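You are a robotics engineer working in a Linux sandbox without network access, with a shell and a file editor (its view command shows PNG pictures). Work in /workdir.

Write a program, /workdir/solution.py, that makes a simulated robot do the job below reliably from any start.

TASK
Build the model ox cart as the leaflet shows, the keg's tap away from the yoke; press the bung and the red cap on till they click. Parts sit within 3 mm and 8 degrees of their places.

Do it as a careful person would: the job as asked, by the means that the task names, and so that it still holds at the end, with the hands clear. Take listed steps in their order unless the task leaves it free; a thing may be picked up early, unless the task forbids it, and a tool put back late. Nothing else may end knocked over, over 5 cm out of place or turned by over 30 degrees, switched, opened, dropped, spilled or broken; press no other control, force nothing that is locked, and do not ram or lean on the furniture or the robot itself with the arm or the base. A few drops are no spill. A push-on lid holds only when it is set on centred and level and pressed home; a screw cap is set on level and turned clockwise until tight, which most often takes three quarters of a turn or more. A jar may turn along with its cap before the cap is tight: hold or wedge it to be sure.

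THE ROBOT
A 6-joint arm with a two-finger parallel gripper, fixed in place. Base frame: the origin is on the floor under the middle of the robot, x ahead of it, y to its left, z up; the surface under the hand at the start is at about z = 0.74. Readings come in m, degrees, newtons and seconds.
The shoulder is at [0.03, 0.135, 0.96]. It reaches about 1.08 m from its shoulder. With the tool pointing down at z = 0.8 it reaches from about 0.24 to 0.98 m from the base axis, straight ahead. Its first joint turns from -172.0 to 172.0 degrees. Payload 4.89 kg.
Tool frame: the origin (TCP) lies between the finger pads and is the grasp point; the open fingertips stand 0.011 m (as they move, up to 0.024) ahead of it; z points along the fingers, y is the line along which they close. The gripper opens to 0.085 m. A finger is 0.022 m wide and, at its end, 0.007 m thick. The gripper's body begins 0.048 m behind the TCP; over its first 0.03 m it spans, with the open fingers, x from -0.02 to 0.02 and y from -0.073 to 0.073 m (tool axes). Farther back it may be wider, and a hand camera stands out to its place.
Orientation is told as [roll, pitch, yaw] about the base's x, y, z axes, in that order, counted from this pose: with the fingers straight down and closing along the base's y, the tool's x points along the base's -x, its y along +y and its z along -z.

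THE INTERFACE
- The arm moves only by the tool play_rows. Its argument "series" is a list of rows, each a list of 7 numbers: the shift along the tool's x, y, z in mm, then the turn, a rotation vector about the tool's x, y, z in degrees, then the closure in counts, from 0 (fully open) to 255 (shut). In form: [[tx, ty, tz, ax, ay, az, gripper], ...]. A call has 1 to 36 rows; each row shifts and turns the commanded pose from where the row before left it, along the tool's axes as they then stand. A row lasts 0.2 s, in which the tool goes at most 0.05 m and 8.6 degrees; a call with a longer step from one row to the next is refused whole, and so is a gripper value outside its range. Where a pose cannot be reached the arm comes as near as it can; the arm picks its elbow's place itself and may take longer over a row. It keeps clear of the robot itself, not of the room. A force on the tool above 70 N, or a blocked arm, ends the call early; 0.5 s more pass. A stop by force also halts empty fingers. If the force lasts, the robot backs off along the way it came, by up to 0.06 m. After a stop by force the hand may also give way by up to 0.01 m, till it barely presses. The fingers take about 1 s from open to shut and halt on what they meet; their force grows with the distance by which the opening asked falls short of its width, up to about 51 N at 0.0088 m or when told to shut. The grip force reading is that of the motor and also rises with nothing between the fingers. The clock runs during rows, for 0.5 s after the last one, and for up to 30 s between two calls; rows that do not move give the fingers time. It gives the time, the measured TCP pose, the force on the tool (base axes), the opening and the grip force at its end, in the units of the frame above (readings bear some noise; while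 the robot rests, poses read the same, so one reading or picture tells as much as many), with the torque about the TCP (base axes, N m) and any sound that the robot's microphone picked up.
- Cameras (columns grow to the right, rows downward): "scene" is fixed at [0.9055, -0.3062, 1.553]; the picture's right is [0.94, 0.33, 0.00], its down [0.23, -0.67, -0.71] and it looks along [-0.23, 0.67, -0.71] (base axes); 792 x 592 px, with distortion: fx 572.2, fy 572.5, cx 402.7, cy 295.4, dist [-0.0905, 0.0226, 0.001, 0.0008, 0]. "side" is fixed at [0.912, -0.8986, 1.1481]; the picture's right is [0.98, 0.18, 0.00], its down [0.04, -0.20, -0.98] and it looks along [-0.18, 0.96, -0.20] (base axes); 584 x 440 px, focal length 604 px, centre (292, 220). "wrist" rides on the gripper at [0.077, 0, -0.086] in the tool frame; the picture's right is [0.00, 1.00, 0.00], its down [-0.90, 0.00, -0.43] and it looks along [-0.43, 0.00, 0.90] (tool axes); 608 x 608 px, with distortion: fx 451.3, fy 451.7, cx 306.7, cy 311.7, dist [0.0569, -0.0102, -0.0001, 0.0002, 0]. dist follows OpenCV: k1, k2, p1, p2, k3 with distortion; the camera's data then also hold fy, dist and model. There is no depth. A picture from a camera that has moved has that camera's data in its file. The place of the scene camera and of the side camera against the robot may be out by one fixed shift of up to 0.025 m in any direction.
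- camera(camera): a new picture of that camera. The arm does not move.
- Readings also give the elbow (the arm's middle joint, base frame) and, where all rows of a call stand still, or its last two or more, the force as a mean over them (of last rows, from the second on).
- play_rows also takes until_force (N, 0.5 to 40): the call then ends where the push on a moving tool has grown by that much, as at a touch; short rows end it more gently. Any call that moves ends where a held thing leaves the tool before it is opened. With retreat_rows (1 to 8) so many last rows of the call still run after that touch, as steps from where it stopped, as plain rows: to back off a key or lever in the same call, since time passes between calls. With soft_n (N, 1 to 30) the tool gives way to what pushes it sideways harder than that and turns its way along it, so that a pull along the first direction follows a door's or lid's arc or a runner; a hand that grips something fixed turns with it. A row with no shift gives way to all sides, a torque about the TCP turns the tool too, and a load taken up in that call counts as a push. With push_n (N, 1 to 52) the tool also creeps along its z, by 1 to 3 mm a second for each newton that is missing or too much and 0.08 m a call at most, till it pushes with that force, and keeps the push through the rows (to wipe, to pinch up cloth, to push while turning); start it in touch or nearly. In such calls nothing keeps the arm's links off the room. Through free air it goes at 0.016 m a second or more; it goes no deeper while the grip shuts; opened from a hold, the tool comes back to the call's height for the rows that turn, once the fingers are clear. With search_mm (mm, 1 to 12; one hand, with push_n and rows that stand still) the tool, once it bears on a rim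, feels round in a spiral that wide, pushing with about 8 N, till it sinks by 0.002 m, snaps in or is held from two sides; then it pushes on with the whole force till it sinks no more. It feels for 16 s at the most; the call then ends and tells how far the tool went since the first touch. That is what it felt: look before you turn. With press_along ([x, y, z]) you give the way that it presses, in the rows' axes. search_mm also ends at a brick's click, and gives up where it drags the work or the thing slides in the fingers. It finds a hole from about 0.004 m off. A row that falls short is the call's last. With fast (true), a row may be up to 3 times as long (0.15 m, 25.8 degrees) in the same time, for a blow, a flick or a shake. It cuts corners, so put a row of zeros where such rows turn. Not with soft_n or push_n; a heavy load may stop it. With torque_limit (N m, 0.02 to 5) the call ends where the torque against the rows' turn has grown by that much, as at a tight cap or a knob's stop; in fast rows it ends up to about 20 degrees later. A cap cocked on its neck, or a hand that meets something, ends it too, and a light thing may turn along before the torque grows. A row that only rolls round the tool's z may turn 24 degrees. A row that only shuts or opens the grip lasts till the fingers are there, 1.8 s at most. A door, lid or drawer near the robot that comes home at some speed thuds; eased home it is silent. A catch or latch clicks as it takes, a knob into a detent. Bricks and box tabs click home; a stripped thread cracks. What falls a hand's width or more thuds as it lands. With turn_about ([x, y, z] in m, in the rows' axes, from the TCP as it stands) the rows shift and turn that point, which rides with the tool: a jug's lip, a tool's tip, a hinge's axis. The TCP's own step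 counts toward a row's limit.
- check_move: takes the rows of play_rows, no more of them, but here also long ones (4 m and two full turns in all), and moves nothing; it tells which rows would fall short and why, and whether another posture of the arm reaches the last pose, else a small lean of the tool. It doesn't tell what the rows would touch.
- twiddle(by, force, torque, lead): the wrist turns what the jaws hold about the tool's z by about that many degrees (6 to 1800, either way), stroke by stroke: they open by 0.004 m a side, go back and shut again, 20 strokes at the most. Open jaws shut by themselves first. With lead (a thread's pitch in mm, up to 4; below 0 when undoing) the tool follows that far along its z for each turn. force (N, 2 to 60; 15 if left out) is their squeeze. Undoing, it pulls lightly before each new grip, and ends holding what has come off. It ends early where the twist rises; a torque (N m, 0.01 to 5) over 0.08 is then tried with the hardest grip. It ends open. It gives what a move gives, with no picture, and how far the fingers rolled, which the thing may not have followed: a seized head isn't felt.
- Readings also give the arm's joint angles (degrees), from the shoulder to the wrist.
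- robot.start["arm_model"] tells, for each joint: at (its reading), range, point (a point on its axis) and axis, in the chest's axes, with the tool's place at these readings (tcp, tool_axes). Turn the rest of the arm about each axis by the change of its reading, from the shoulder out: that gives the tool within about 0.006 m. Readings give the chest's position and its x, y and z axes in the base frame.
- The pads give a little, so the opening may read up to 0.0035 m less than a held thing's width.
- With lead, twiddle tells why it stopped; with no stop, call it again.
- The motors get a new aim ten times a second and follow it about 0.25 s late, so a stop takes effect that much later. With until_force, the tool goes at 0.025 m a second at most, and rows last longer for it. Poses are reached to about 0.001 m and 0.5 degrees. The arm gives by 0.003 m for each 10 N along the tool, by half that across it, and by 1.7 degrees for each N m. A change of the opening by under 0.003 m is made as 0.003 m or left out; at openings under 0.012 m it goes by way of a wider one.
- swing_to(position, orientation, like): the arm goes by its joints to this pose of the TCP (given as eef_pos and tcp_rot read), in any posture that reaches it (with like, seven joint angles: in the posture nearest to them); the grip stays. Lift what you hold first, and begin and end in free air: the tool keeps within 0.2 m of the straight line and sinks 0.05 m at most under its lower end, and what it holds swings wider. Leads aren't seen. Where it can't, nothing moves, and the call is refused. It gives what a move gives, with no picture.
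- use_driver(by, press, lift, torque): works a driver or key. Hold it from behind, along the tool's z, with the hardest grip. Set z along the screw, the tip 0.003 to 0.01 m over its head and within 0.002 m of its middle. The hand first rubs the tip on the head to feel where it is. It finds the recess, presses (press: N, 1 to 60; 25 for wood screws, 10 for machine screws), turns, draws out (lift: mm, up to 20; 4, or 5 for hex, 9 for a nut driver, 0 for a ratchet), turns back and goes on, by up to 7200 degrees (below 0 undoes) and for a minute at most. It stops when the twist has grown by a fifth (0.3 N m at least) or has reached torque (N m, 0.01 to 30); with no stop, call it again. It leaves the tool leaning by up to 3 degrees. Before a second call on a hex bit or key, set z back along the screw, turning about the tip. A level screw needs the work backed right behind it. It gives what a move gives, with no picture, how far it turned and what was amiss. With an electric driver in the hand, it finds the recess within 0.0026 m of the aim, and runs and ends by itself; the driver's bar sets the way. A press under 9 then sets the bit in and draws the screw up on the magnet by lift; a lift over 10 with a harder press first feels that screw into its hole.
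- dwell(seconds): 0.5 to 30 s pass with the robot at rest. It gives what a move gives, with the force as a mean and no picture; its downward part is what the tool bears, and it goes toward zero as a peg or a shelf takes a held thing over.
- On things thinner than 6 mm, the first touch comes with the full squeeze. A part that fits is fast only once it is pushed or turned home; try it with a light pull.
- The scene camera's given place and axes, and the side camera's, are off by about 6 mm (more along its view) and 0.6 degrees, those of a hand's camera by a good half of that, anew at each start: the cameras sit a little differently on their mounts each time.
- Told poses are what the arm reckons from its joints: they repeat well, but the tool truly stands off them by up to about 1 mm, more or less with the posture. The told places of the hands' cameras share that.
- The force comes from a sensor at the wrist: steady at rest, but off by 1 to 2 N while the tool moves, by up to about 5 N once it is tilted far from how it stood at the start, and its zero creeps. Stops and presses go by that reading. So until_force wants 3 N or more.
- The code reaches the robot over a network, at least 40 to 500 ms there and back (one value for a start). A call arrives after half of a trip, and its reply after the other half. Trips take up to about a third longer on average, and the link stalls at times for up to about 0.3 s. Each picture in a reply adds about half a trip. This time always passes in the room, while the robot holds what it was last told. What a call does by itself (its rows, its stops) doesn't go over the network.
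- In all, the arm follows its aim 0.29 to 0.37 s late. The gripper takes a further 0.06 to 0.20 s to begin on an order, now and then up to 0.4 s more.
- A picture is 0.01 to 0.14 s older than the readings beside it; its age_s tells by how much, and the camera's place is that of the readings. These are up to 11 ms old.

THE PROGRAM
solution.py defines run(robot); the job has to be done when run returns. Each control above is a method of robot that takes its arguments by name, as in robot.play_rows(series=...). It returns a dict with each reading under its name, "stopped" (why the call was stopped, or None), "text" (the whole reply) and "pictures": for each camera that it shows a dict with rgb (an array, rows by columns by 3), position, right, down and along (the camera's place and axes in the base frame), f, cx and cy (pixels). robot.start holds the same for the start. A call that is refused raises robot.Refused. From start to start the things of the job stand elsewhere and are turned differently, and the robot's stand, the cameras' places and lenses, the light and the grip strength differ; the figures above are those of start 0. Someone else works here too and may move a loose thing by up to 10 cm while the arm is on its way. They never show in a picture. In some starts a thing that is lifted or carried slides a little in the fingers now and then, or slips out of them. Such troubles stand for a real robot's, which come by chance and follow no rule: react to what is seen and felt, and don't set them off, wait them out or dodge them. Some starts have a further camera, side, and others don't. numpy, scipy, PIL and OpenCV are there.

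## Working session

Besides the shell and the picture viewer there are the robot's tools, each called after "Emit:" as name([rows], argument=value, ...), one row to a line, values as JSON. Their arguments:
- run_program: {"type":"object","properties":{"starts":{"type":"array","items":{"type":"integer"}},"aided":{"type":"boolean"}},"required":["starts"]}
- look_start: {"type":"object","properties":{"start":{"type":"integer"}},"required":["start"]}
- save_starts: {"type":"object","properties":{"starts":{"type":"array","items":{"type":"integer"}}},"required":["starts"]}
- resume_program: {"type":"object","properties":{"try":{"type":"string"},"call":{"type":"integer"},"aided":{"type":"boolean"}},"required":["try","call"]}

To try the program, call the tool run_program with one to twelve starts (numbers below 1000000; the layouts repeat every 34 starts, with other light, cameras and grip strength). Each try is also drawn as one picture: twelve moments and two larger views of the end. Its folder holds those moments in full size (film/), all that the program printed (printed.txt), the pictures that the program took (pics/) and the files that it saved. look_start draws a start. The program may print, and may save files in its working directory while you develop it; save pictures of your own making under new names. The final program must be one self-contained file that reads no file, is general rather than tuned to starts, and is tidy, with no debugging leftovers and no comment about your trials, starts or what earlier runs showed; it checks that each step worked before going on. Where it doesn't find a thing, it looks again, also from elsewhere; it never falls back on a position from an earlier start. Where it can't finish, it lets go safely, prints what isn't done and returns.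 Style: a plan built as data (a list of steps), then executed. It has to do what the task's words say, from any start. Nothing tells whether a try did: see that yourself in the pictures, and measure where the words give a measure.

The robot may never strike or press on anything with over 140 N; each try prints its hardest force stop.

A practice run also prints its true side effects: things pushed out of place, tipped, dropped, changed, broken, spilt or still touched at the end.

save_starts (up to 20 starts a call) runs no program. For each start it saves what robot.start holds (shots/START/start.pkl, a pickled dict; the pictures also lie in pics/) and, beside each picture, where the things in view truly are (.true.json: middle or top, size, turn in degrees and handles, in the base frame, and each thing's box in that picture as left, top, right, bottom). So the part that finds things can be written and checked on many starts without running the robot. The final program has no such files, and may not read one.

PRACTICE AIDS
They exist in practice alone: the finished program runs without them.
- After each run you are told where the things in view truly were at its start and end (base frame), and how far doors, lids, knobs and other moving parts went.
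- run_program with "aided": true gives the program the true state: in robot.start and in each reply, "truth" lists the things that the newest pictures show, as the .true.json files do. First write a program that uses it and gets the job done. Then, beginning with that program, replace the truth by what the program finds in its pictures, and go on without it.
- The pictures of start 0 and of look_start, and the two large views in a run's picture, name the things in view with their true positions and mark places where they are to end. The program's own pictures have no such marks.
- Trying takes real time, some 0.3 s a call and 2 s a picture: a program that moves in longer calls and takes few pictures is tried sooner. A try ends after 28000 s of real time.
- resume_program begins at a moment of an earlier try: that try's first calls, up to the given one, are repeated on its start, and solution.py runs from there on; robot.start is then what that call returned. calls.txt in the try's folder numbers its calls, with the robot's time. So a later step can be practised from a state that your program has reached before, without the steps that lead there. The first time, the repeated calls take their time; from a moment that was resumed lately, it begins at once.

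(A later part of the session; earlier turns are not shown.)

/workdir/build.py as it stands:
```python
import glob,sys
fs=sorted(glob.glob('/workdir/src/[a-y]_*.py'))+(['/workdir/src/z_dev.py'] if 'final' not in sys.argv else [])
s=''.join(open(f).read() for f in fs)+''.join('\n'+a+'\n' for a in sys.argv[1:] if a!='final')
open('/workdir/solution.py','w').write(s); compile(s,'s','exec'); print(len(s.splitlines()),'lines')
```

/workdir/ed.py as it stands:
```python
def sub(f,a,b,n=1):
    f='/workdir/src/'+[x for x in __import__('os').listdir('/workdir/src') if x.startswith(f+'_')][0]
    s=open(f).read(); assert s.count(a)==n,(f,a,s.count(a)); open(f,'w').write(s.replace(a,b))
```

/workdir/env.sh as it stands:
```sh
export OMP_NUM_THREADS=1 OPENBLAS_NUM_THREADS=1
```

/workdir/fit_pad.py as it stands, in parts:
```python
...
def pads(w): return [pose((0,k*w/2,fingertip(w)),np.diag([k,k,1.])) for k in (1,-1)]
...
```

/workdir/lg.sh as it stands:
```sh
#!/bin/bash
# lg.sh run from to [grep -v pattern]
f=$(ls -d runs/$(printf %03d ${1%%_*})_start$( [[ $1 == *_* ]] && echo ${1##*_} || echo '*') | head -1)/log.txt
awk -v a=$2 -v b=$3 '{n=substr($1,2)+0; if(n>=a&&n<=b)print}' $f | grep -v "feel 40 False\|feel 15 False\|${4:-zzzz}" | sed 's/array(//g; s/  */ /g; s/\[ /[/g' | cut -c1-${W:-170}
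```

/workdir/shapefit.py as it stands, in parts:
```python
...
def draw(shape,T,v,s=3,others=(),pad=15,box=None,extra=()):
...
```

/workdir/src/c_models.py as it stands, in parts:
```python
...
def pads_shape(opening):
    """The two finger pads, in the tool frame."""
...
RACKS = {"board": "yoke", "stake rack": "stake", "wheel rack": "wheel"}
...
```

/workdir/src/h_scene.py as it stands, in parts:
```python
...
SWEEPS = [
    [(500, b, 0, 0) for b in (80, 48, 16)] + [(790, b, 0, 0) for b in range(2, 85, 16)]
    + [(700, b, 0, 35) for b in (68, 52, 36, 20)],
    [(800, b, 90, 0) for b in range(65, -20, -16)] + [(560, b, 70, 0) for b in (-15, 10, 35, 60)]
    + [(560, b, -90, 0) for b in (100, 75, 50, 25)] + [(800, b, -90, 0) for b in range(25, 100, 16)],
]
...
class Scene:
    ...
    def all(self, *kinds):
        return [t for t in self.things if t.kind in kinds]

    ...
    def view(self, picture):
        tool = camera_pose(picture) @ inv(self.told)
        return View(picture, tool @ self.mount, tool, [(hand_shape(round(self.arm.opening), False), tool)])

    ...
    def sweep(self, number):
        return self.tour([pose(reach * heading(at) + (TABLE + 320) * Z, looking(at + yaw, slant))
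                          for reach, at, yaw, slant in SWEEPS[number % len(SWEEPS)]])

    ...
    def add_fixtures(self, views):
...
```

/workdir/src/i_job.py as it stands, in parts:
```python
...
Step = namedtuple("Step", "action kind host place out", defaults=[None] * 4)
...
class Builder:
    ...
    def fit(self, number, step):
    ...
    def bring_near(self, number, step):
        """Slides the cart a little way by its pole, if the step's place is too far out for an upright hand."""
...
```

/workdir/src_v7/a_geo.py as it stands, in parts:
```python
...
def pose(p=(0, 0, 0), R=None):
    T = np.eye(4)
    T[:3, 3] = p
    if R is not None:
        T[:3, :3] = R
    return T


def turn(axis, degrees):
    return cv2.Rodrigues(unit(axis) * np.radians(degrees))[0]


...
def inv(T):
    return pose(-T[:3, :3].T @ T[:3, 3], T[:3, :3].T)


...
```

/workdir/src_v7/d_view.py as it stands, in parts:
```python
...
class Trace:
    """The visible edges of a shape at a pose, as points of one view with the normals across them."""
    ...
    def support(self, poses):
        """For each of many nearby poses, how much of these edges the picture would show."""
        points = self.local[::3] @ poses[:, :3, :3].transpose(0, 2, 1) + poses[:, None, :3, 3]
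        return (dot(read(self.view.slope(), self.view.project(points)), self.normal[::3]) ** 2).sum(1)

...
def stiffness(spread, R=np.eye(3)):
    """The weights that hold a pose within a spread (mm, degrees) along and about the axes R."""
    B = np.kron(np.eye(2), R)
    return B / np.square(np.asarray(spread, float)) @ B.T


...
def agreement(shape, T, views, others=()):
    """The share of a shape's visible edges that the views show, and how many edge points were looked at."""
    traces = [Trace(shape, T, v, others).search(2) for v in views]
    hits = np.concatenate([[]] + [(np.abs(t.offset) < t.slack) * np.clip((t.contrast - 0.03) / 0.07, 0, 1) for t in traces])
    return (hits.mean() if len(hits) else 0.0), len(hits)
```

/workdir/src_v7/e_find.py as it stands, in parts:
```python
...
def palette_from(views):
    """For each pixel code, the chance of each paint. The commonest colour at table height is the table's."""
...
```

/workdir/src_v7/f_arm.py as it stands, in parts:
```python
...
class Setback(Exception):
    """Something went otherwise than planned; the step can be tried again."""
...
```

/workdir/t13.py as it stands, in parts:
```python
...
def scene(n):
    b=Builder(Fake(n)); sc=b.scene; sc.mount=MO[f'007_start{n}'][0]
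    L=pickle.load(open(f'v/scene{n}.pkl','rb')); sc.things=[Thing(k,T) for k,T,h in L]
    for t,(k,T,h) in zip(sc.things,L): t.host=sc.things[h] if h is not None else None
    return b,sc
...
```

```bash
cd /workdir && . ./env.sh && cp -r src src_v8 && python - <<'E'
from ed import sub
sub('h','''    pads, here = pads_shape(opening), np.eye(4)
    shifts = np.array([pose(mount[:3, :3] @ v) for v in np.mgrid[-12:13, -10:11, -16:17].reshape(3, -1).T])
    view.T = inv(shifts[Trace(pads, here, view).support(shifts).argmax()]) @ mount
    view.T = inv(fit(pads, here, [view], stiffness((3, 3, 3, 0.5, 0.5, 0.5)), (), (4, 3, 2, 2), pivot=view.T[:3, 3])) @ view.T
    view.tool = here
    return view
''','''    pads, here, trials = pads_shape(opening), np.eye(4), []
    shifts = np.array([pose(mount[:3, :3] @ v) for v in np.mgrid[-13:14, -13:14, -20:21].reshape(3, -1).T])
    stiff = stiffness((3, 3, 3, 0.5, 0.5, 0.5))
    for roll in np.linspace(-1.6, 1.6, 9):
        view.T = mount @ pose(R=turn(Z, roll))
        view.T = inv(shifts[Trace(pads, here, view).support(shifts).argmax()]) @ view.T
        view.T = inv(fit(pads, here, [view], stiff, (), (6, 4, 3, 2, 2), pivot=view.T[:3, 3])) @ view.T
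        trials.append((agreement(pads, here, [view])[0], view.T))
    view.T, view.tool = max(trials, key=lambda t: t[0])[1], here
    return view
''')
sub('h','''                if value > 0.5:
                    rack =''','''                if value > 0.38:
                    rack =''')
sub('h','''        self.mount, views = pads.T, []
        for number in range(1, len(SWEEPS) + 1):
            views += [self.view(p) for p in pictures]
            self.palette = palette_from(views)
            self.add_fixtures(views)
            if len(self.all("frame", *RACKS)) > len(RACKS) or number == len(SWEEPS):
                break
            pictures = self.sweep(number)
        if not self.all("frame"):
            raise Setback("the cart's frame is not to be seen")
''','''        self.mount, self.things, views = pads.T, [], []
        for number in range(1, len(SWEEPS) + 1):
            views += [self.view(p) for p in pictures]
            self.palette = palette_from(views)
            self.add_fixtures(views)
            missing = [kind for kind in ("frame", *RACKS) if not self.all(kind)]
            if not missing:
                break
            if number == len(SWEEPS):
                raise Setback(f"the {missing[0]} is not to be seen")
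            pictures = self.sweep(number)
''')
sub('i','''if setbacks[number] % 3 == 2 and self.scene.all("frame"):''','''if setbacks[number] % 3 == 2 and self.done:''')
sub('i','''Step("bring_near", "pole",''','''Step("draw", "pole",''')
sub('i','''def bring_near(self''','''def draw(self''')
E
python build.py; W=190 ./lg.sh 28_44 0 2000 | grep -n "PRINT\|take \|TEXT" | cut -c1-190
```

```text
2385 lines
3:[27 p13 60s] spot full stake rack 13 0.94 [265. 799. 740.]
13:[36 p17 256s] survey [77.53 -0.1 -85.15] [0.3 -0.21 -0.08] [('frame', [452.0, 514.0]), ('board', [684.0, 258.0]), ('stake rack', [295.0, 781.0]), ('wheel rack', [197.0, 636.0]), ('leaflet
14:[36 p17 256s] take wheel [230.98 653.56 805.16] cost 0.3 tilt 0 0 ((0, 44, 0), [0., 0., 1.]), 12) open 23 23
27:[55 p21 312s] take wheel [163.62 618.37 805.2 ] cost 0.3 tilt 0 0 ((0, 44, 0), [0., 0., 1.]), 12) open 23 23
40:[78 p27 365s] take pin [249.43 527.08 745.34] cost 11.1 tilt 37 52 ((0, 0, 16), [0., 1., 0.]), 13) open 24 24
53:[104 p34 420s] take pin [402.82 939.02 746.43] cost 6.1 tilt 30 30 ((0, 0, 9.5), [0., 1., 0.]), 13) open 24 24
58:[112 p35 436s] TEXT stopped in row 11: the held thing left the tool; the commanded pose is now the measured one ['heard: thud'] [-1.3, 1.1, 0.4]
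59:[112 p35 436s] PRINT fit pin: the arm was stopped on its way
63:[123 p39 459s] take pin [368.69 857.25 745.71] cost 3.8 tilt 0 0 ((0, 0, 9.5), [0., 1., 0.]), 13) open 24 24
70:[143 p43 497s] take pin [274.44 549.65 745.81] cost 9.5 tilt 60 30 ((0, 0, 9.5), [0., 1., 0.]), 13) open 24 24
80:[165 p48 542s] take saddle [507.2 343.25 755.44] cost 1.1 tilt 0 0 ((0, 0, 6), [1., 0., 0.]), 14) open 25 25
90:[187 p53 581s] take saddle [862.6 359.48 755.61] cost 1.1 tilt 0 0 ((0, 0, 6), [1., 0., 0.]), 14) open 25 25
100:[212 p59 635s] take keg [673.19 378.94 785.52] cost 0.0 tilt 0 0 ((0, 0, 0), [0., 1., 0.]), 57) open 68 68
110:[234 p64 685s] take bung [697.04 97.85 747.81] cost 1.1 tilt 0 0 ((0, 0, 8.5), [0., 1., 0.]), 18) open 29 29
118:[255 p68 731s] take bung [727.39 76.34 748.42] cost 8.8 tilt 60 30 ((0, 0, 11), [0., 1., 0.]), 18) open 29 29
135:[288 p77 808s] take bung [562.67 532.49 850.28] cost 5.1 tilt 19 0 ((0, 0, 4.5), [0., 0., 1.]), 25) open 36 36
143:[307 p81 857s] take bung [525.55 375.45 747.81] cost 9.3 tilt 53 38 ((0, 0, 13.5), [0., 1., 0.]), 18) open 29 29
154:[325 p83 900s] TEXT None ['heard: thud'] [-1.7, 1.0, -1.2]
162:[344 p90 948s] take bung [421.45 630.42 748.7 ] cost 12.0 tilt 15 4 ((0, 0, 5), [0. , 0.26, 0.97]), 27) open 38 38
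169:[365 p93 995s] take bung [74.59 748.54 748.17] cost 9.2 tilt 52 38 ((0, 0, 13.5), [0., 1., 0.]), 18) open 29 29
202:[446 p120 1342s] PRINT fit bung: the bung is not in its place
230:[592 p188 1991s] take bung [361.62 450.71 852.61] cost 11.9 tilt 60 30 ((0, 0, 13.5), [0., 1., 0.]), 18) open 22.5 29
232:[595 p189 2002s] PRINT fit bung: the bung is not where it was
284:[854 p309 3078s] take bung [525.99 507.93 855.69] cost 5.2 tilt 17 0 ((0, 0, 7), [0., 1., 0.]), 18) open 29 29
291:[874 p313 3127s] take bung [524.02 375.32 751.9 ] cost 10.4 tilt 45 45 ((0, 0, 3), [0., 1., 0.]), 18) open 29 29
298:[893 p317 3166s] take bung [75.38 746.32 748.55] cost 10.2 tilt 45 45 ((0, 0, 13.5), [0., 1., 0.]), 18) open 29 29
314:[927 p325 3230s] PRINT press bung: the bung is not where it was
324:[975 p348 3334s] take bung [500.98 550.51 916.76] cost 11.1 tilt 30 60 ((0, 0, 13.5), [0., 1., 0.]), 18) open 29 29
342:[1017 p362 3464s] take bung [492.38 604.02 852.01] cost 1.6 tilt 3 0 ((0, 0, 8.5), [0., 1., 0.]), 18) open 29 29
349:[1037 p366 3511s] take bung [524.63 375.07 747.96] cost 9.2 tilt 52 38 ((0, 0, 13.5), [0., 1., 0.]), 18) open 29 29
366:[1073 p372 3583s] TEXT None ['heard: snap'] [-0.9, -2.9, 16.4]
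379:[1086 p376 3609s] take stake [295.66 752.03 799.37] cost 0.0 tilt 0 0 ((0, 0, 63), [0., 1., 0.]), 12.2) open 23.2 23.2
380:[1089 p377 3614s] refit stake True 0.83 [0.3 -0.11 -0.05 -0.1 -0.03 -0.19]
387:[1103 p379 3639s] sits stake True 0.68 [0.18 0.05 1.99] [-0.05 -0.4 0. ]
388:[1103 p379 3639s] take stake [320.38 795.5 799.39] cost 0.0 tilt 0 0 ((0, 0, 63), [0., 1., 0.]), 12.2) open 23.2 23.2
389:[1106 p380 3644s] refit stake True 0.82 [0.08 0.11 -0.07 0.05 0.18 0.12]
396:[1119 p382 3669s] sits stake True 0.74 [-0.14 0.07 0.37] [-0.02 0.2 -0. ]
397:[1119 p382 3670s] take stake [252.2 776.75 799.34] cost 0.2 tilt 0 0 ((0, 0, 63), [0., 1., 0.]), 12.2) open 23.2 23.2
398:[1122 p383 3674s] refit stake True 0.77 [0.12 -0.01 -0.05 -0.06 0.12 0.2 ]
405:[1135 p385 3699s] sits stake True 0.78 [-0.16 -0.06 0.94] [-0.06 -0.04 -0. ]
406:[1135 p385 3699s] take stake [276.91 820.21 799.36] cost 0.1 tilt 0 0 ((0, 0, 63), [0., 1., 0.]), 12.2) open 23.2 23.2
407:[1138 p386 3703s] refit stake True 0.54 [0.26 0.02 -0.06 -0.03 0.15 -0.23]
414:[1151 p388 3731s] sits stake True 0.81 [-0.07 -0.14 0.83] [-0.16 -0.03 -0. ]
415:[1151 p388 3731s] take stake [208.73 801.46 799.31] cost 0.1 tilt 0 0 ((0, 0, 63), [0., 1., 0.]), 12.2) open 23.2 23.2
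416:[1154 p389 3735s] refit stake True 0.71 [0.36 -0.2 -0.06 0. 0.18 -0.06]
423:[1167 p391 3759s] sits stake True 0.74 [-0.05 0.07 0.14] [-0.07 -0.56 -0. ]
424:[1167 p391 3759s] take stake [233.45 844.92 799.33] cost 0.0 tilt 0 0 ((0, 0, 63), [0., 1., 0.]), 12.2) open 23.2 23.2
425:[1170 p392 3764s] refit stake True 0.58 [-0.05 0.22 -0.04 0.15 0.42 0.09]
432:[1183 p394 3790s] sits stake True 0.74 [0.14 0.08 0.51] [-0.13 0.09 0. ]
433:[1183 p394 3790s] take yoke [741.07 182.14 787.87] cost 1.7 tilt 0 0 ((0, 0, 7), [1., 0., 0.]), 20) open 31 31
443:[1206 p399 3838s] take cap [790.87 395.74 749.5 ] cost 0.9 tilt 0 0 ((0, 0, 7.5), [0., 1., 0.]), 18) open 29 29
451:[1221 p401 3871s] TEXT None ['heard: snap'] [-1.7, -5.0, 19.4]
466:[1234 p405 3901s] sits stake True 0.84 [1.04 0.13 0.21] [0.02 -0.13 -0. ]
468:[1234 p405 3901s] sits stake True 0.84 [-0.09 0.13 0.18] [0.19 0.01 -0. ]
470:[1234 p405 3901s] sits stake True 0.81 [0.42 -0.49 0.12] [-0.07 -0.31 -0. ]
472:[1234 p405 3902s] sits stake True 0.88 [0.21 0.04 0.17] [0.11 0.19 -0. ]
474:[1234 p405 3902s] sits stake True 0.8 [-0.3 -0.09 0.12] [-0.01 -0.23 -0. ]
476:[1234 p405 3902s] sits stake True 0.83 [0.19 0.21 0.16] [-0.08 0.06 -0. ]
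479:[1234 p405 3902s] PRINT The ox cart is built.
```

```bash
cd /workdir && W=175 ./lg.sh 28_44 234 450 reckon; cat src/g_grasp.py
```

```text
[234 p64 681s] spot bung 2 0.89 [0.13 -0.82 -1.11 0.01 -0.01 0.06]
[234 p64 685s] take bung [697.04 97.85 747.81] cost 1.1 tilt 0 0 ((0, 0, 8.5), [0., 1., 0.]), 18) open 29 29
[236 p65 690s] refit bung True 0.85 [0.22 -0.12 -0.01 -0.29 -0.15 -0.03]
[239 p65 694s] feel 8 False before [0.01 0.08 -0.44] after [0.02 -0.38 -0.82 -0.15 -0.01 -0.02] [0.3 -0.7 0. ]
[241 p65 698s] held 18.0 [0.3 -1.5 -0.6] [0.39 -0. -0.71 0. 0.14 0. ]
[245 p66 711s] sight 0.84 4 [-0.15 -0.05 -0.4 -0.03 -0.87 0.06]
[247 p66 716s] feel 7 False before [-0.55 0.06 -0.85] after [0.12 -0.11 1.59 -0.14 -0.1 0.21] [-1.1 -0.9 6.3]
[255 p68 730s] spot bung 2 0.94 [2.27 1.52 -0.05 126.91 -126.79 -0.13]
[255 p68 731s] take bung [727.39 76.34 748.42] cost 8.8 tilt 60 30 ((0, 0, 11), [0., 1., 0.]), 18) open 29 29
[258 p69 736s] refit bung True 0.94 [0.43 0.54 0.5 -0.49 -0.45 0.55]
[261 p69 741s] feel 8 False before [0.14 -0.84 -0.02] after [-0.8 -0.39 -0.33 0.2 0.16 0.12] [-2.4 0.6 -1.3]
[263 p69 744s] held 17.6 [-2.1 1.2 -2. ] [-0.08 -0. -0.37 0. -0.25 -0. ]
[266 p70 754s] sight 0.83 4 [0.02 0.11 -0.13 -0.42 0.26 0.3 ]
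[266 p70 755s] refit keg True 0.92 [0.98 -0.49 -0.37 -0.1 -0.04 0.07]
[269 p70 763s] feel 9 True before [-0.04 0.43 0.01] after [-0.32 -0.05 6.82 -0.05 0.04 0.02] [2.1 -2.4 0.5]
[270 p70 765s] bear [1.72 -2.33 12.7 ] [0.3 -0.4 0.1 0.03 -0.2 -0. ] [0.4 -1.3 8. ]
[271 p70 767s] bear [1.73 -2.34 19.7 ] [0.4 0.1 -1.5 -0.05 -0.26 0. ] [-0.5 -2. 16. ]
[275 p71 773s] refit keg True 0.89 [-0.73 -0.41 -0.32 -0.18 -0.09 -0.68]
[275 p71 773s] sits bung False 0.03 [0.12 -0.41 6.35] [0.02 -0.18 0. ]
[280 p73 782s] spot bung 2 0.81 [78.76 -7.52 -63.82 -29.7 -76.01 49.76]
[284 p75 790s] spot bung 2 0.86 [-0.13 -0.55 0.44 -0.06 -0.26 -0.32]
[284 p75 790s] refit keg True 0.8 [-0.89 0.48 1.05 0.13 0.08 -0.21]
[284 p75 790s] sits bung False 0.86 [-77.97 18.87 -57.97] [-0.52 78.63 0. ]
[288 p77 798s] spot bung 2 0.73 [0.23 0.19 -1.04 0.15 -0.12 0.39]
[288 p77 808s] take bung [562.67 532.49 850.28] cost 5.1 tilt 19 0 ((0, 0, 4.5), [0., 0., 1.]), 25) open 36 36
[290 p78 818s] refit bung True 0.91 [0.44 0.22 0.75 -0.02 -0.91 -0.27]
[293 p78 822s] feel 8 False before [-0.12 -0.17 0.16] after [0.76 0.88 0.12 0.27 0.01 -0.16] [-0.8 0. -0.3]
[295 p78 827s] held 25.2 [-0.4 0. -1.1] [-0.88 -0. 0.3 0. 0.18 0. ]
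[298 p79 839s] sight 0.99 4 [0.15 0.21 0.2 1.44 0.12 -0.51]
[300 p79 845s] feel 7 False before [0.43 0.18 0.09] after [0.11 0.16 0.93 0.02 0.08 -0.21] [0. -1. 2.4]
[307 p81 856s] spot bung 2 0.83 [0.51 0.35 -0.02 63.09 -64.55 -0.93]
[307 p81 857s] take bung [525.55 375.45 747.81] cost 9.3 tilt 53 38 ((0, 0, 13.5), [0., 1., 0.]), 18) open 29 29
[310 p82 865s] refit bung True 0.93 [0.6 0.86 0.41 -0.57 -0.53 0.13]
[313 p82 870s] feel 8 False before [0.12 0.08 0.08] after [0.28 -0.08 0.82 0.18 0.12 -0.13] [-1.6 0.4 -1.1]
[315 p82 874s] held 17.6 [-1.5 0.5 -2.3] [-0.69 0. 0.78 -0. -0.21 0. ]
[318 p83 884s] sight 0.9 4 [0.21 -0.31 -0.06 -0.37 0.51 0.22]
[318 p83 884s] refit keg True 0.86 [-0.09 0.43 -0.1 0.14 -0.1 0.12]
[321 p83 892s] feel 9 True before [0.18 0.17 0.02] after [1.08 0.31 8.23 0.28 0.26 -0.03] [-1.8 0.9 0.7]
[322 p83 894s] bear [-1.81 0.65 11. ] [-0.8 0. -0.6 0.21 -0.43 0.03] [-1.1 1.1 7.8]
[323 p83 896s] bear [-1.81 0.63 18. ] [0.1 0.8 -1.8 0.08 0.06 0.1 ] [-2.1 -1.4 12.6]
[325 p83 900s] TEXT None ['heard: thud'] [-1.7, 1.0, -1.2]
[327 p84 903s] refit keg True 0.9 [0.39 0.15 -0.17 0.07 0.07 0.71]
[327 p84 903s] sits bung False 0.02 [-0.34 -0.06 6.47] [0.22 -0.21 -0. ]
[333 p86 913s] spot bung 2 0.75 [-62.62 91.62 -165.85 96.46 -8.91 -65.76]
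[338 p88 925s] spot bung 2 0.89 [0.28 0.05 -0.08 0.33 0.02 0.02]
[338 p88 925s] refit keg True 0.57 [0.47 0.09 -0.06 -0.12 0.01 -0.27]
[338 p88 925s] sits bung False 0.89 [-14.27 -109.92 -159.72] [0.25 89.95 0. ]
[344 p90 941s] spot bung 2 0.88 [-0. 0.02 -0.09 0.01 -0.08 0.41]
[344 p90 948s] take bung [421.45 630.42 748.7 ] cost 12.0 tilt 15 4 ((0, 0, 5), [0. , 0.26, 0.97]), 27) open 38 38
[348 p91 962s] refit bung True 0.89 [-0.13 0.37 0.36 -0.31 -0.16 -0.19]
[351 p91 966s] feel 8 False before [-0.21 0.07 0.34] after [-0.36 -0.23 -0.42 0.34 0.13 0.21] [1.6 -2.1 0.9]
[353 p91 969s] held 26.6 [1.1 -1.5 0.1] [-0.06 -0. -0.41 0. 0.04 -0. ]
[357 p91 980s] feel 7 False before [-0.04 0.06 -0.08] after [-0.45 -0.92 1.38 0.04 -0.04 -0.18] [0.5 -1.2 4.8]
[365 p93 994s] spot bung 2 0.92 [0.11 -0.62 -0.55 119.07 114.38 -0.31]
[365 p93 995s] take bung [74.59 748.54 748.17] cost 9.2 tilt 52 38 ((0, 0, 13.5), [0., 1., 0.]), 18) open 29 29
[368 p94 1000s] refit bung True 0.82 [0.61 0.14 0.07 0.01 -0.02 0.52]
[371 p94 1004s] feel 8 False before [-0.12 0.15 -0.09] after [-0.37 -0.58 -0.52 0.02 -0.27 0.11] [-2. 1.9 0.8]
[373 p94 1007s] held 17.3 [-1.8 1.4 0.1] [0.79 -0. 0.17 -0. -0.21 -0. ]
[376 p95 1016s] sight 0.87 4 [0.33 0.02 0.43 0.04 0.18 0.01]
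[376 p95 1016s] refit keg True 0.92 [-0.47 -0.02 0.28 -0.01 -0.12 0.26]
[379 p95 1022s] feel 9 True before [0.03 0.11 -0.17] after [-0.44 0.11 10.16 0.28 0.09 0.14] [-1.5 0.6 -0.8]
[380 p95 1024s] bear [-1.21 0.57 11.1 ] [-0.3 0.7 -0.2 0.13 0. 0.04] [-2.3 0.3 8.5]
[381 p95 1026s] bear [-1.22 0.55 18.1 ] [-0.2 0.4 -0.8 0.25 0. -0.02] [-1.8 0. 15.6]
[385 p96 1032s] refit keg True 0.89 [0.36 0.03 -0.23 0.16 0.03 -0.12]
[385 p96 1032s] sits bung False 0.03 [-0.85 -0.86 9.35] [-0.05 -0.27 -0. ]
[391 p98 1042s] spot bung 2 0.33 [109.84 37.51 -160.61 -108.36 -143.62 -0.25]
[391 p98 1042s] refit keg False 0.0 [0. 0. 0. 0. 0. 0.]
[391 p98 1042s] sits bung False 0.0 [-0.85 -0.86 9.35] [-0.05 -0.27 -0. ]
[395 p100 1048s] spot bung 2 0.37 [-98.19 -78.46 -72.29 77.46 -4.3 -87.04]
[401 p103 1069s] spot bung 3 0.55 [33.61 -33.9 -65.33 41.03 82.72 38.97]
[405 p105 1091s] spot bung 2 0.54 [38.24 23.89 -88.95 0.43 -0.43 -86.99]
[405 p105 1102s] spot bung 3 0.57 [-14.95 -37.35 -59.83 -9.38 91.14 91.81]
[410 p107 1131s] spot bung 2 0.33 [0.08 -0.7 0.28 0.02 -0.02 -6.14]
[410 p107 1143s] spot bung 3 0.51 [-51.99 24.38 -62.11 66.43 58.58 -3. ]
[414 p109 1170s] spot bung 2 0.57 [-60.15 -111.15 -2.39 5.84 1.27 89.99]
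[420 p111 1197s] spot bung 2 0.35 [110. 32.16 -97.91 13.59 10.08 -77.7 ]
[431 p116 1234s] spot bung 5 0.38 [1.44 -19.57 -65.95 11.68 97.25 69.07]
[435 p118 1255s] spot bung 2 0.73 [-126.66 -66.08 -88.08 0.13 0.15 41.87]
[439 p120 1277s] spot bung 2 0.55 [15.19 -10.92 3.16 3.19 3.68 -75.33]
[439 p120 1292s] plan bung bung {} False [381. 446. 767.]
[439 p120 1301s] plan bung bung {'aside': True} False [381. 446. 767.]
[439 p120 1301s] nudge bung [98.21 9.08 27.98]
[444 p120 1339s] feel 7 False before [-0.05 -0.06 0.06] after [-1.43 0.19 -0.17 -0.14 -0.1 0.08] [-1.1 1.2 -1. ]
[446 p120 1342s] feel 10 False before [-1.33 0.19 -0.17] after [-1.23 -0.01 -0.37 -0.14 -0.1 0.08] [-1.2 0.1 -1.2]
[446 p120 1342s] nudged True [135.23 90.55 28.32] 32.800000000000004 35
[446 p120 1342s] PRINT fit bung: the bung is not in its place
[448 p120 1344s] feel 10 False before [-1.1 -0.5 0.1] after [-1.4 -0.7 0.5 0. 0. 0. ] [-1.4 0.9 -0.8]


# ---------------------------------------------------------------- choosing grasps

# The fingers close along axis on a width about centre, their tips one of the depths beyond it, at one of the leans.
# A rough pinch leaves open how the part lies in the fingers, so it only serves to fetch a part from an awkward place.
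Pinch = namedtuple("Pinch", "centre axis width depths cost leans rough", defaults=[range(0, 360, 15), False])
Grasp = namedtuple("Grasp", "T pinch cost")
Stance = namedtuple("Stance", "cost tool way opening")
Move = namedtuple("Move", "cost grasp take put origin site")

LIFT = 30 * Z
STEEP, BACKWARD = (0, 15, 30, 37.5, 45, 52.5, 60, 75, 90), (105, 120, 135, 150)


def askew(z, diameter, length, skews):
    """Rough pinches, not square to its axis, of a cylinder whose middle is at z."""
    return [Pinch((0, 0, z), turn(X, sign * skew) @ Y, round(np.abs(heading(skew)) @ (diameter, length, 0)), (3.5, 2.2),
                  7 + min(skew, 90 - skew) / 10, range(45, 136, 15), True) for skew in skews for sign in (-1, 1)]


PINCHES = {
    "wheel": [Pinch((0, 44, 0), Z, 12, (14,), 0, [180]), Pinch((0, 0, 11), Y, 28, (3,), 4, STEEP)],
    "pin": [Pinch((0, 0, z), Y, 13, (5, 3.5), (z - 9.5) / 4, STEEP) for z in (9.5, 12, 14.5, 16)]
    + [Pinch((0, 0, 9.5), Y, 13, (3.5,), 2, BACKWARD), Pinch((0, 0, -1), Z, 42, (4, 3), 5, [0])]
    + askew(9.5, 13, 18, (12, 25, 40)) + askew(-1, 4, 42, [78]),
    "bung": [Pinch((0, 0, z), Y, 18, (5, 3.5), (z - 8.5) / 4, STEEP) for z in (8.5, 11, 13.5)]
    + [Pinch((0, 0, z), Y, 18, (3.5,), 4 - z / 3.5, (*BACKWARD, 180)) for z in (7, 3)] + [Pinch((0, 0, 4.5), Z, 25, (5, 3.5), 3, [0])]
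    + askew(7.5, 18, 15, (15, 30, 45)) + askew(5, 13, 24, (60, 75)),
    "cap": [Pinch((0, 0, 7.5), Y, 18, (5, 3.5), 0, (*STEEP, *BACKWARD, 180)), Pinch((0, 0, 11.5), Y, 18, (3.5,), 3, STEEP),
            Pinch((0, 0, 10), Z, 20, (4,), 5, [0])] + askew(8, 18, 14, (20, 45)),
    "stake": [Pinch((0, 0, 63), Y, 12.2, (10, 5, 3.5), 0, STEEP), Pinch((0, 0, 40), Y, 12.5, (5, 3.5), 3, STEEP + BACKWARD),
              Pinch((0, 0, 12), Y, 13, (3.5,), 5, (60, 90, 120))],
    "saddle": [Pinch((0, 0, 6), X, 14, (4,), 0), Pinch((0, 18, 7), X, 14, (5,), 1.5),
               Pinch((0, 0, 10), Y, 58, (7, 4), 2), Pinch((0, 0, -1.5), Z, 19, (4,), 5)],
    "yoke": [Pinch((0, 0, 7), X, 20, (4.5,), 0), Pinch((0, 45, 11), X, 20, (7,), 3), Pinch((0, 45, 11), Z, 14, (6, 4), 5),
             Pinch((0, 0, 7), Z, 14, (6, 4), 5), Pinch((0, 70, 6.5), Z, 14.5, (6,), 8, rough=True)],
    "keg": [Pinch((0, 0, 0), turn(X, roll) @ Y, 57, (12, 6), 0.7 * (roll % 22.5 > 0)) for roll in np.arange(0, 180, 11.25)]
    + [Pinch((-27, 0, 0), turn(X, roll) @ Y, 55.5, (8,), 4) for roll in np.arange(0, 180, 22.5)],
}

# The turns about its own z axis after which a part looks as before.
ROUND = ("wheel", "pin", "bung", "cap", "stake")
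SPINS = {kind: np.array([pose(R=turn(Z, a)) for a in range(0, 360, 15 if kind in ROUND else 360 if kind == "keg" else 180)])
         for kind in PINCHES}
SPINS["wheel"] = np.r_[SPINS["wheel"], SPINS["wheel"] @ pose(R=turn(X, 180))]


def nearest_alike(kind, goal, T):
    """Of the poses in which a part looks as it does at the goal, the one nearest to T."""
    if kind not in ROUND:
        return min(goal @ SPINS[kind], key=lambda U: apart(U, T)[1])
    axis = -goal[:3, 2] if kind == "wheel" and goal[:3, 2] @ T[:3, 2] < 0 else goal[:3, 2]
    return pose(goal[:3, 3], swing(T[:3, 2], axis) @ T[:3, :3])


@functools.cache
def grasps(kind):
    """The tool poses, in a part's own frame, at which the fingers fit round it."""
    found, part = [], Room(None, [(SHAPES[kind], np.eye(4))])
    for pinch in PINCHES[kind]:
        first = np.cross(pinch.axis, X if abs(pinch.axis[0]) < 0.5 else -Y)
        for lean in pinch.leans:
            z = turn(pinch.axis, lean) @ first
            for (rank, depth), aside in itertools.product(enumerate(pinch.depths), (0, -3.8, 3.8, -7.5, 7.5)):
                R = axes(z, pinch.axis)
                T = pose(pinch.centre + R @ (aside, 0, depth - fingertip(pinch.width)), R)
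                if part.gap(hand_shape(round(pinch.width + 6)), T, 2) > 0.5:
                    cost = pinch.cost + 0.5 * rank + abs(aside) / 7
                    found += [Grasp(T, pinch, cost), Grasp(T @ pose(R=turn(Z, 180)), pinch, cost)]
    return found, np.array([g.T for g in found]), np.array([g.cost for g in found])


class Site:
    """A part's pose at which the hand takes it or lets it go.

    out is the shift that frees the part from there, shunned lists tool poses that have not worked, and step is the
    step that fits the part there, if it is not just put down.
    """

    def __init__(self, room, kind, T, out=LIFT, shunned=(), step=None):
        self.room, self.kind, self.T, self.out, self.step, self.known = room, kind, T, out, step, {}
        self.part = kind not in ROUND and Room(None, [(SHAPES[kind], T)])
        if kind in ROUND and abs(T[2, 2]) < 0.97:
            T = pose(T[:3, 3], axes(T[:3, 2], np.cross(Z, T[:3, 2])))
        all_grasps, from_tool, _ = grasps(kind)
        self.spun = T @ SPINS[kind]
        upward = self.spun[:, 2] @ from_tool
        widths, rough = np.array([(g.pinch.width + 4.5, g.pinch.rough) for g in all_grasps]).T[..., None]
        lowest = upward @ (0, 0, 0, 1) + fingertip(widths) * upward[..., 2] - 11 * np.abs(upward[..., 0]) \
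            - (widths / 2 + 7.5) * np.abs(upward[..., 1])
        possible = (upward[..., 2] < -0.42) & (lowest > TABLE + 0.5)
        possible &= (rough == 0) | (np.abs(upward[..., 1]) < 0.27) & (abs(T[2, 2]) < 0.5)
        numbers, spins = np.nonzero(possible)
        tools = self.spun[spins] @ from_tool[numbers]
        costs = room.kinematics.strain(tools) + 3 * np.maximum(tools[:, 2, :3] @ (-0.67, 0, 0.74) + 0.5, 0)
        for tool in shunned:
            costs += 4 * ((tools[:, :3, :3] * tool[:3, :3]).sum((1, 2)) > 2.9)
        self.costs = np.full(possible.shape, np.inf, np.float32)
        self.costs[possible] = costs
        self.least = self.costs.min(1)

    def stance(self, number, width):
        """The best way to stand at the part with one of its grasps, or None."""
        if number not in self.known:
            found = []
            for i in np.argsort(self.costs[number]):
                if self.costs[number, i] >= min([np.inf] + [s.cost - 0.3 for s in found]):
                    break
                found += self.tried(self.spun[i] @ grasps(self.kind)[1][number], self.costs[number, i], width)
            self.known[number] = min(found, key=lambda s: s.cost, default=None)
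            self.least[number] = min([np.inf] + [s.cost for s in found])
        return self.known[number]

    def tried(self, tool, cost, width):
        def least(poses, opening):
            found = np.inf
            for T in poses:
                found = min(found, self.room.clearance(T, opening))
                if found < 0.9:
                    break
            return found

        shut = least([tool, shifted(tool, self.out), shifted(tool, self.out / 2)], width)
        if shut >= 0.9:
            upward = unit(Z - tool[2, 1] * tool[:3, 1])
            for extra, (play, way) in enumerate(itertools.product((11, 7, 4.5), (upward, -tool[:3, 2]))):
                poses = [shifted(tool, s * way) for s in (0, 12, 26, 42)]
                if self.part and any(self.part.gap(hand_shape(round(width + play)), T, 2) < 0.5 for T in poses[1:]):
                    continue
                opened = least(poses, width + play)
                if opened >= 0.9:
                    tight = max(0, 1 - min(shut, opened) / 6)
                    return [Stance(cost + 0.5 * extra + 2.5 * tight ** 2, tool, way, width + play)]
        return []


def shared_grasp(here, there, patience=300):
    """The best move from one site to another with one grasp, or None."""
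    all_grasps, _, costs = grasps(here.kind)
    bounds, best = costs + here.least + there.least, None
    for number in np.argsort(bounds):
        if bounds[number] >= (best.cost - 0.5 if best else np.inf) or not patience:
            break
        grasp = all_grasps[number]
        a = here.stance(number, grasp.pinch.width)
        b = a and there.stance(number, grasp.pinch.width)
        patience -= bool(a)
        if b and (not best or grasp.cost + a.cost + b.cost < best.cost):
            best = Move(grasp.cost + a.cost + b.cost, grasp, a, b, here, there)
    return best


def first_move(start, stops, ends, patience=200):
    """The first move of the easiest way from a site to one of the ends, with regrasps at any of the stops.

    Moves are priced by a guess until they are on the best way, and only then worked out.
    """
    sites, base, moves = [start, *stops, *ends], grasps(start.kind)[2], {}
    ease = np.array([np.exp(-2 * site.least - base) for site in sites], np.float32)
    costs = 2.5 - np.log(ease @ ease.T + 1e-30) / 2
    for _ in range(patience):
        efforts = np.where(costs < 30, 3 + costs + costs ** 2 / 20, np.inf) + [5 * bool(site.step) for site in sites]
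        to_go = np.r_[np.full(1 + len(stops), np.inf), np.zeros(len(ends))]
        for _ in range(6):
            to_go = np.minimum(to_go, (efforts + to_go).min(1))
        if to_go[0] == np.inf:
            return None
        way = [0]
        while way[-1] <= len(stops):
            way.append(np.argmin(efforts[way[-1]] + to_go))
        leg = next((leg for leg in [tuple(way[-2:]), *zip(way, way[1:])] if leg not in moves), None)
        if not leg:
            return moves[0, way[1]]
        moves[leg] = shared_grasp(sites[leg[0]], sites[leg[1]])
        for i in leg:
            ease[i] = np.exp(-2 * sites[i].least - base)
            costs[i] = costs[:, i] = 2.5 - np.log(ease @ ease[i] + 1e-30) / 2
        for leg, move in moves.items():
            costs[leg] = move.cost if move else np.inf


# ---------------------------------------------------------------- getting a part out of a corner

# From start the tool goes by shift, with the part in a rough pinch or, if the opening is 0, ahead of the shut fingers.
Nudge = namedtuple("Nudge", "cost start opening shift")

SLANTS = [turn(Z, yaw) @ turn(Y, tilt) @ TOOL_DOWN @ turn(Z, roll) for yaw in range(0, 360, 10)
          for tilt in (0, 20, 35, 45, 52, 58, 64, 70) for roll in (0, 90, 180, 270) if not roll or tilt in (20, 35)]


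def openness(places, bodies):
    """Up to 1: how much room there is for the hand above some places, and how well it reaches them."""
    cone = np.mean([gaps(places + up * Z, bodies, 0.75 * up) / (0.75 * up) for up in (12, 28, 55, 80, 110)], 0)
    return cone - np.maximum(np.linalg.norm(places[:, :2], axis=1) - 920, 0) / 400


class Corner:
    """Finds ways to slide a part into the open. inside tells how far places lie within the known part of the table."""

    def __init__(self, room, shape, T, inside):
        self.room, self.part, self.points = room, Room(None, [(shape, T)]), apply(T, np.r_[shape.dots, shape.cloud])
        self.foot, self.ways = self.under(apply(T, shape.dots.mean(0)), self.points[:, 2].min() + 6), []
        snug = min(room.gap(shape, shifted(T, 3 * Z)), 0.5) - 1
        for way in map(heading, range(0, 360, 15)):
            places = [self.foot]
            while len(places) < 13 and places[-1][2] == self.foot[2]:
                shift = 10 * len(places) * way
                if inside(self.foot + shift) < min(inside(self.foot), 20) or room.gap(shape, shifted(T, shift + 3 * Z)) < snug:
                    break
                places.append(self.under(self.foot + shift, self.foot[2] + 1))
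            gains = 40 * openness(np.array(places), room.bodies) - np.arange(len(places)) / 10
            if gains.max() > gains[0] + 1:
                self.ways.append((way, gains[:gains.argmax() + 1] - gains[0]))

    def under(self, point, top):
        levels = footholds(point[None, :2], self.room.bodies)[:, 2]
        return np.r_[point[:2], max([TABLE, *levels[levels < top]])]

    def stand(self, point, R, opening):
        """The tool pose with the fingertips just off the ground below a point."""
        height = self.foot[2] + 2.5 + np.abs(R[2]) @ (11, 7.5 + opening / 2, 0)
        return pose(np.r_[point[:2], height] - fingertip(0.7 * opening) * R[:, 2], R)

    def slide(self, cost, start, opening, way, gains):
        """The best nudge, if any, from a start along one of the ways."""
        shifts = [(10 * n + 4 * (n > 0 and not opening)) * way for n in range(len(gains))]
        free = list(itertools.takewhile(lambda gap: gap > 1.2, (self.room.clearance(shifted(start, s), opening) for s in shifts)))
        n = np.argmax([0, *gains[1:len(free)]])
        return [Nudge(cost - gains[n] + 4 / min(free[:n + 1]), start, opening, shifts[n])] if gains[n] > 1 else []

    def pushes(self, R):
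        found = []
        for (way, gains), aside in itertools.product(self.ways, (0, 6, -6)):
            start = self.stand(self.foot + aside * np.cross(Z, way), R, 0)
            while (gap := self.part.gap(hand_shape(0), start, 4)) < 3:
                start = shifted(start, (gap - 5) * way)
            found += self.slide(2 + abs(aside) / 4, start, 0, way, gains)
        return found

    def drags(self, R):
        found = []
        for point in [self.foot, *self.points[np.argmax(self.points[:, :2] @ circle(1, 6).T, 0)] * 0.6 + 0.4 * self.foot]:
            x, y, z = apply(inv(self.stand(point, R, 20)), self.points).T
            between_pads = (np.abs(x) < 13) & (z < fingertip(20) + 2)
            if ((np.abs(x) < 9) & (z < fingertip(20) - 3)).any():
                lo, hi = y[between_pads].min(), y[between_pads].max()
                opening = round(hi - lo + 6)
                start = self.stand(point + (lo + hi) / 2 * R[:, 1], R, min(opening, 85))
                if opening < 75 and self.room.clearance(start, opening) > 1.2 and self.part.gap(hand_shape(opening), start, 2) > 1:
                    cost = np.linalg.norm((point - self.foot)[:2]) / 20
                    found += [nudge for way, gains in self.ways for nudge in self.slide(cost, start, opening, way, gains)]
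        return found

    def nudges(self):
        """Some of the best nudges, the best first."""
        tools, found = [self.stand(self.foot, R, 0) for R in SLANTS], []
        strains = self.room.kinematics.strain(np.array(tools))
        for number in np.argsort(strains)[:np.isfinite(strains).sum() if self.ways else 0]:
            if self.room.gap(hand_shape(0), tools[number]) > -6:
                R = SLANTS[number]
                some = self.pushes(R) + (self.drags(R) if abs(R[2, 1]) < 0.01 else [])
                found += [n._replace(cost=n.cost + strains[number]) for n in sorted(some, key=lambda n: n.cost)[:2]]
            if len(found) > 60:
                break
        return sorted(found, key=lambda nudge: nudge.cost)
```

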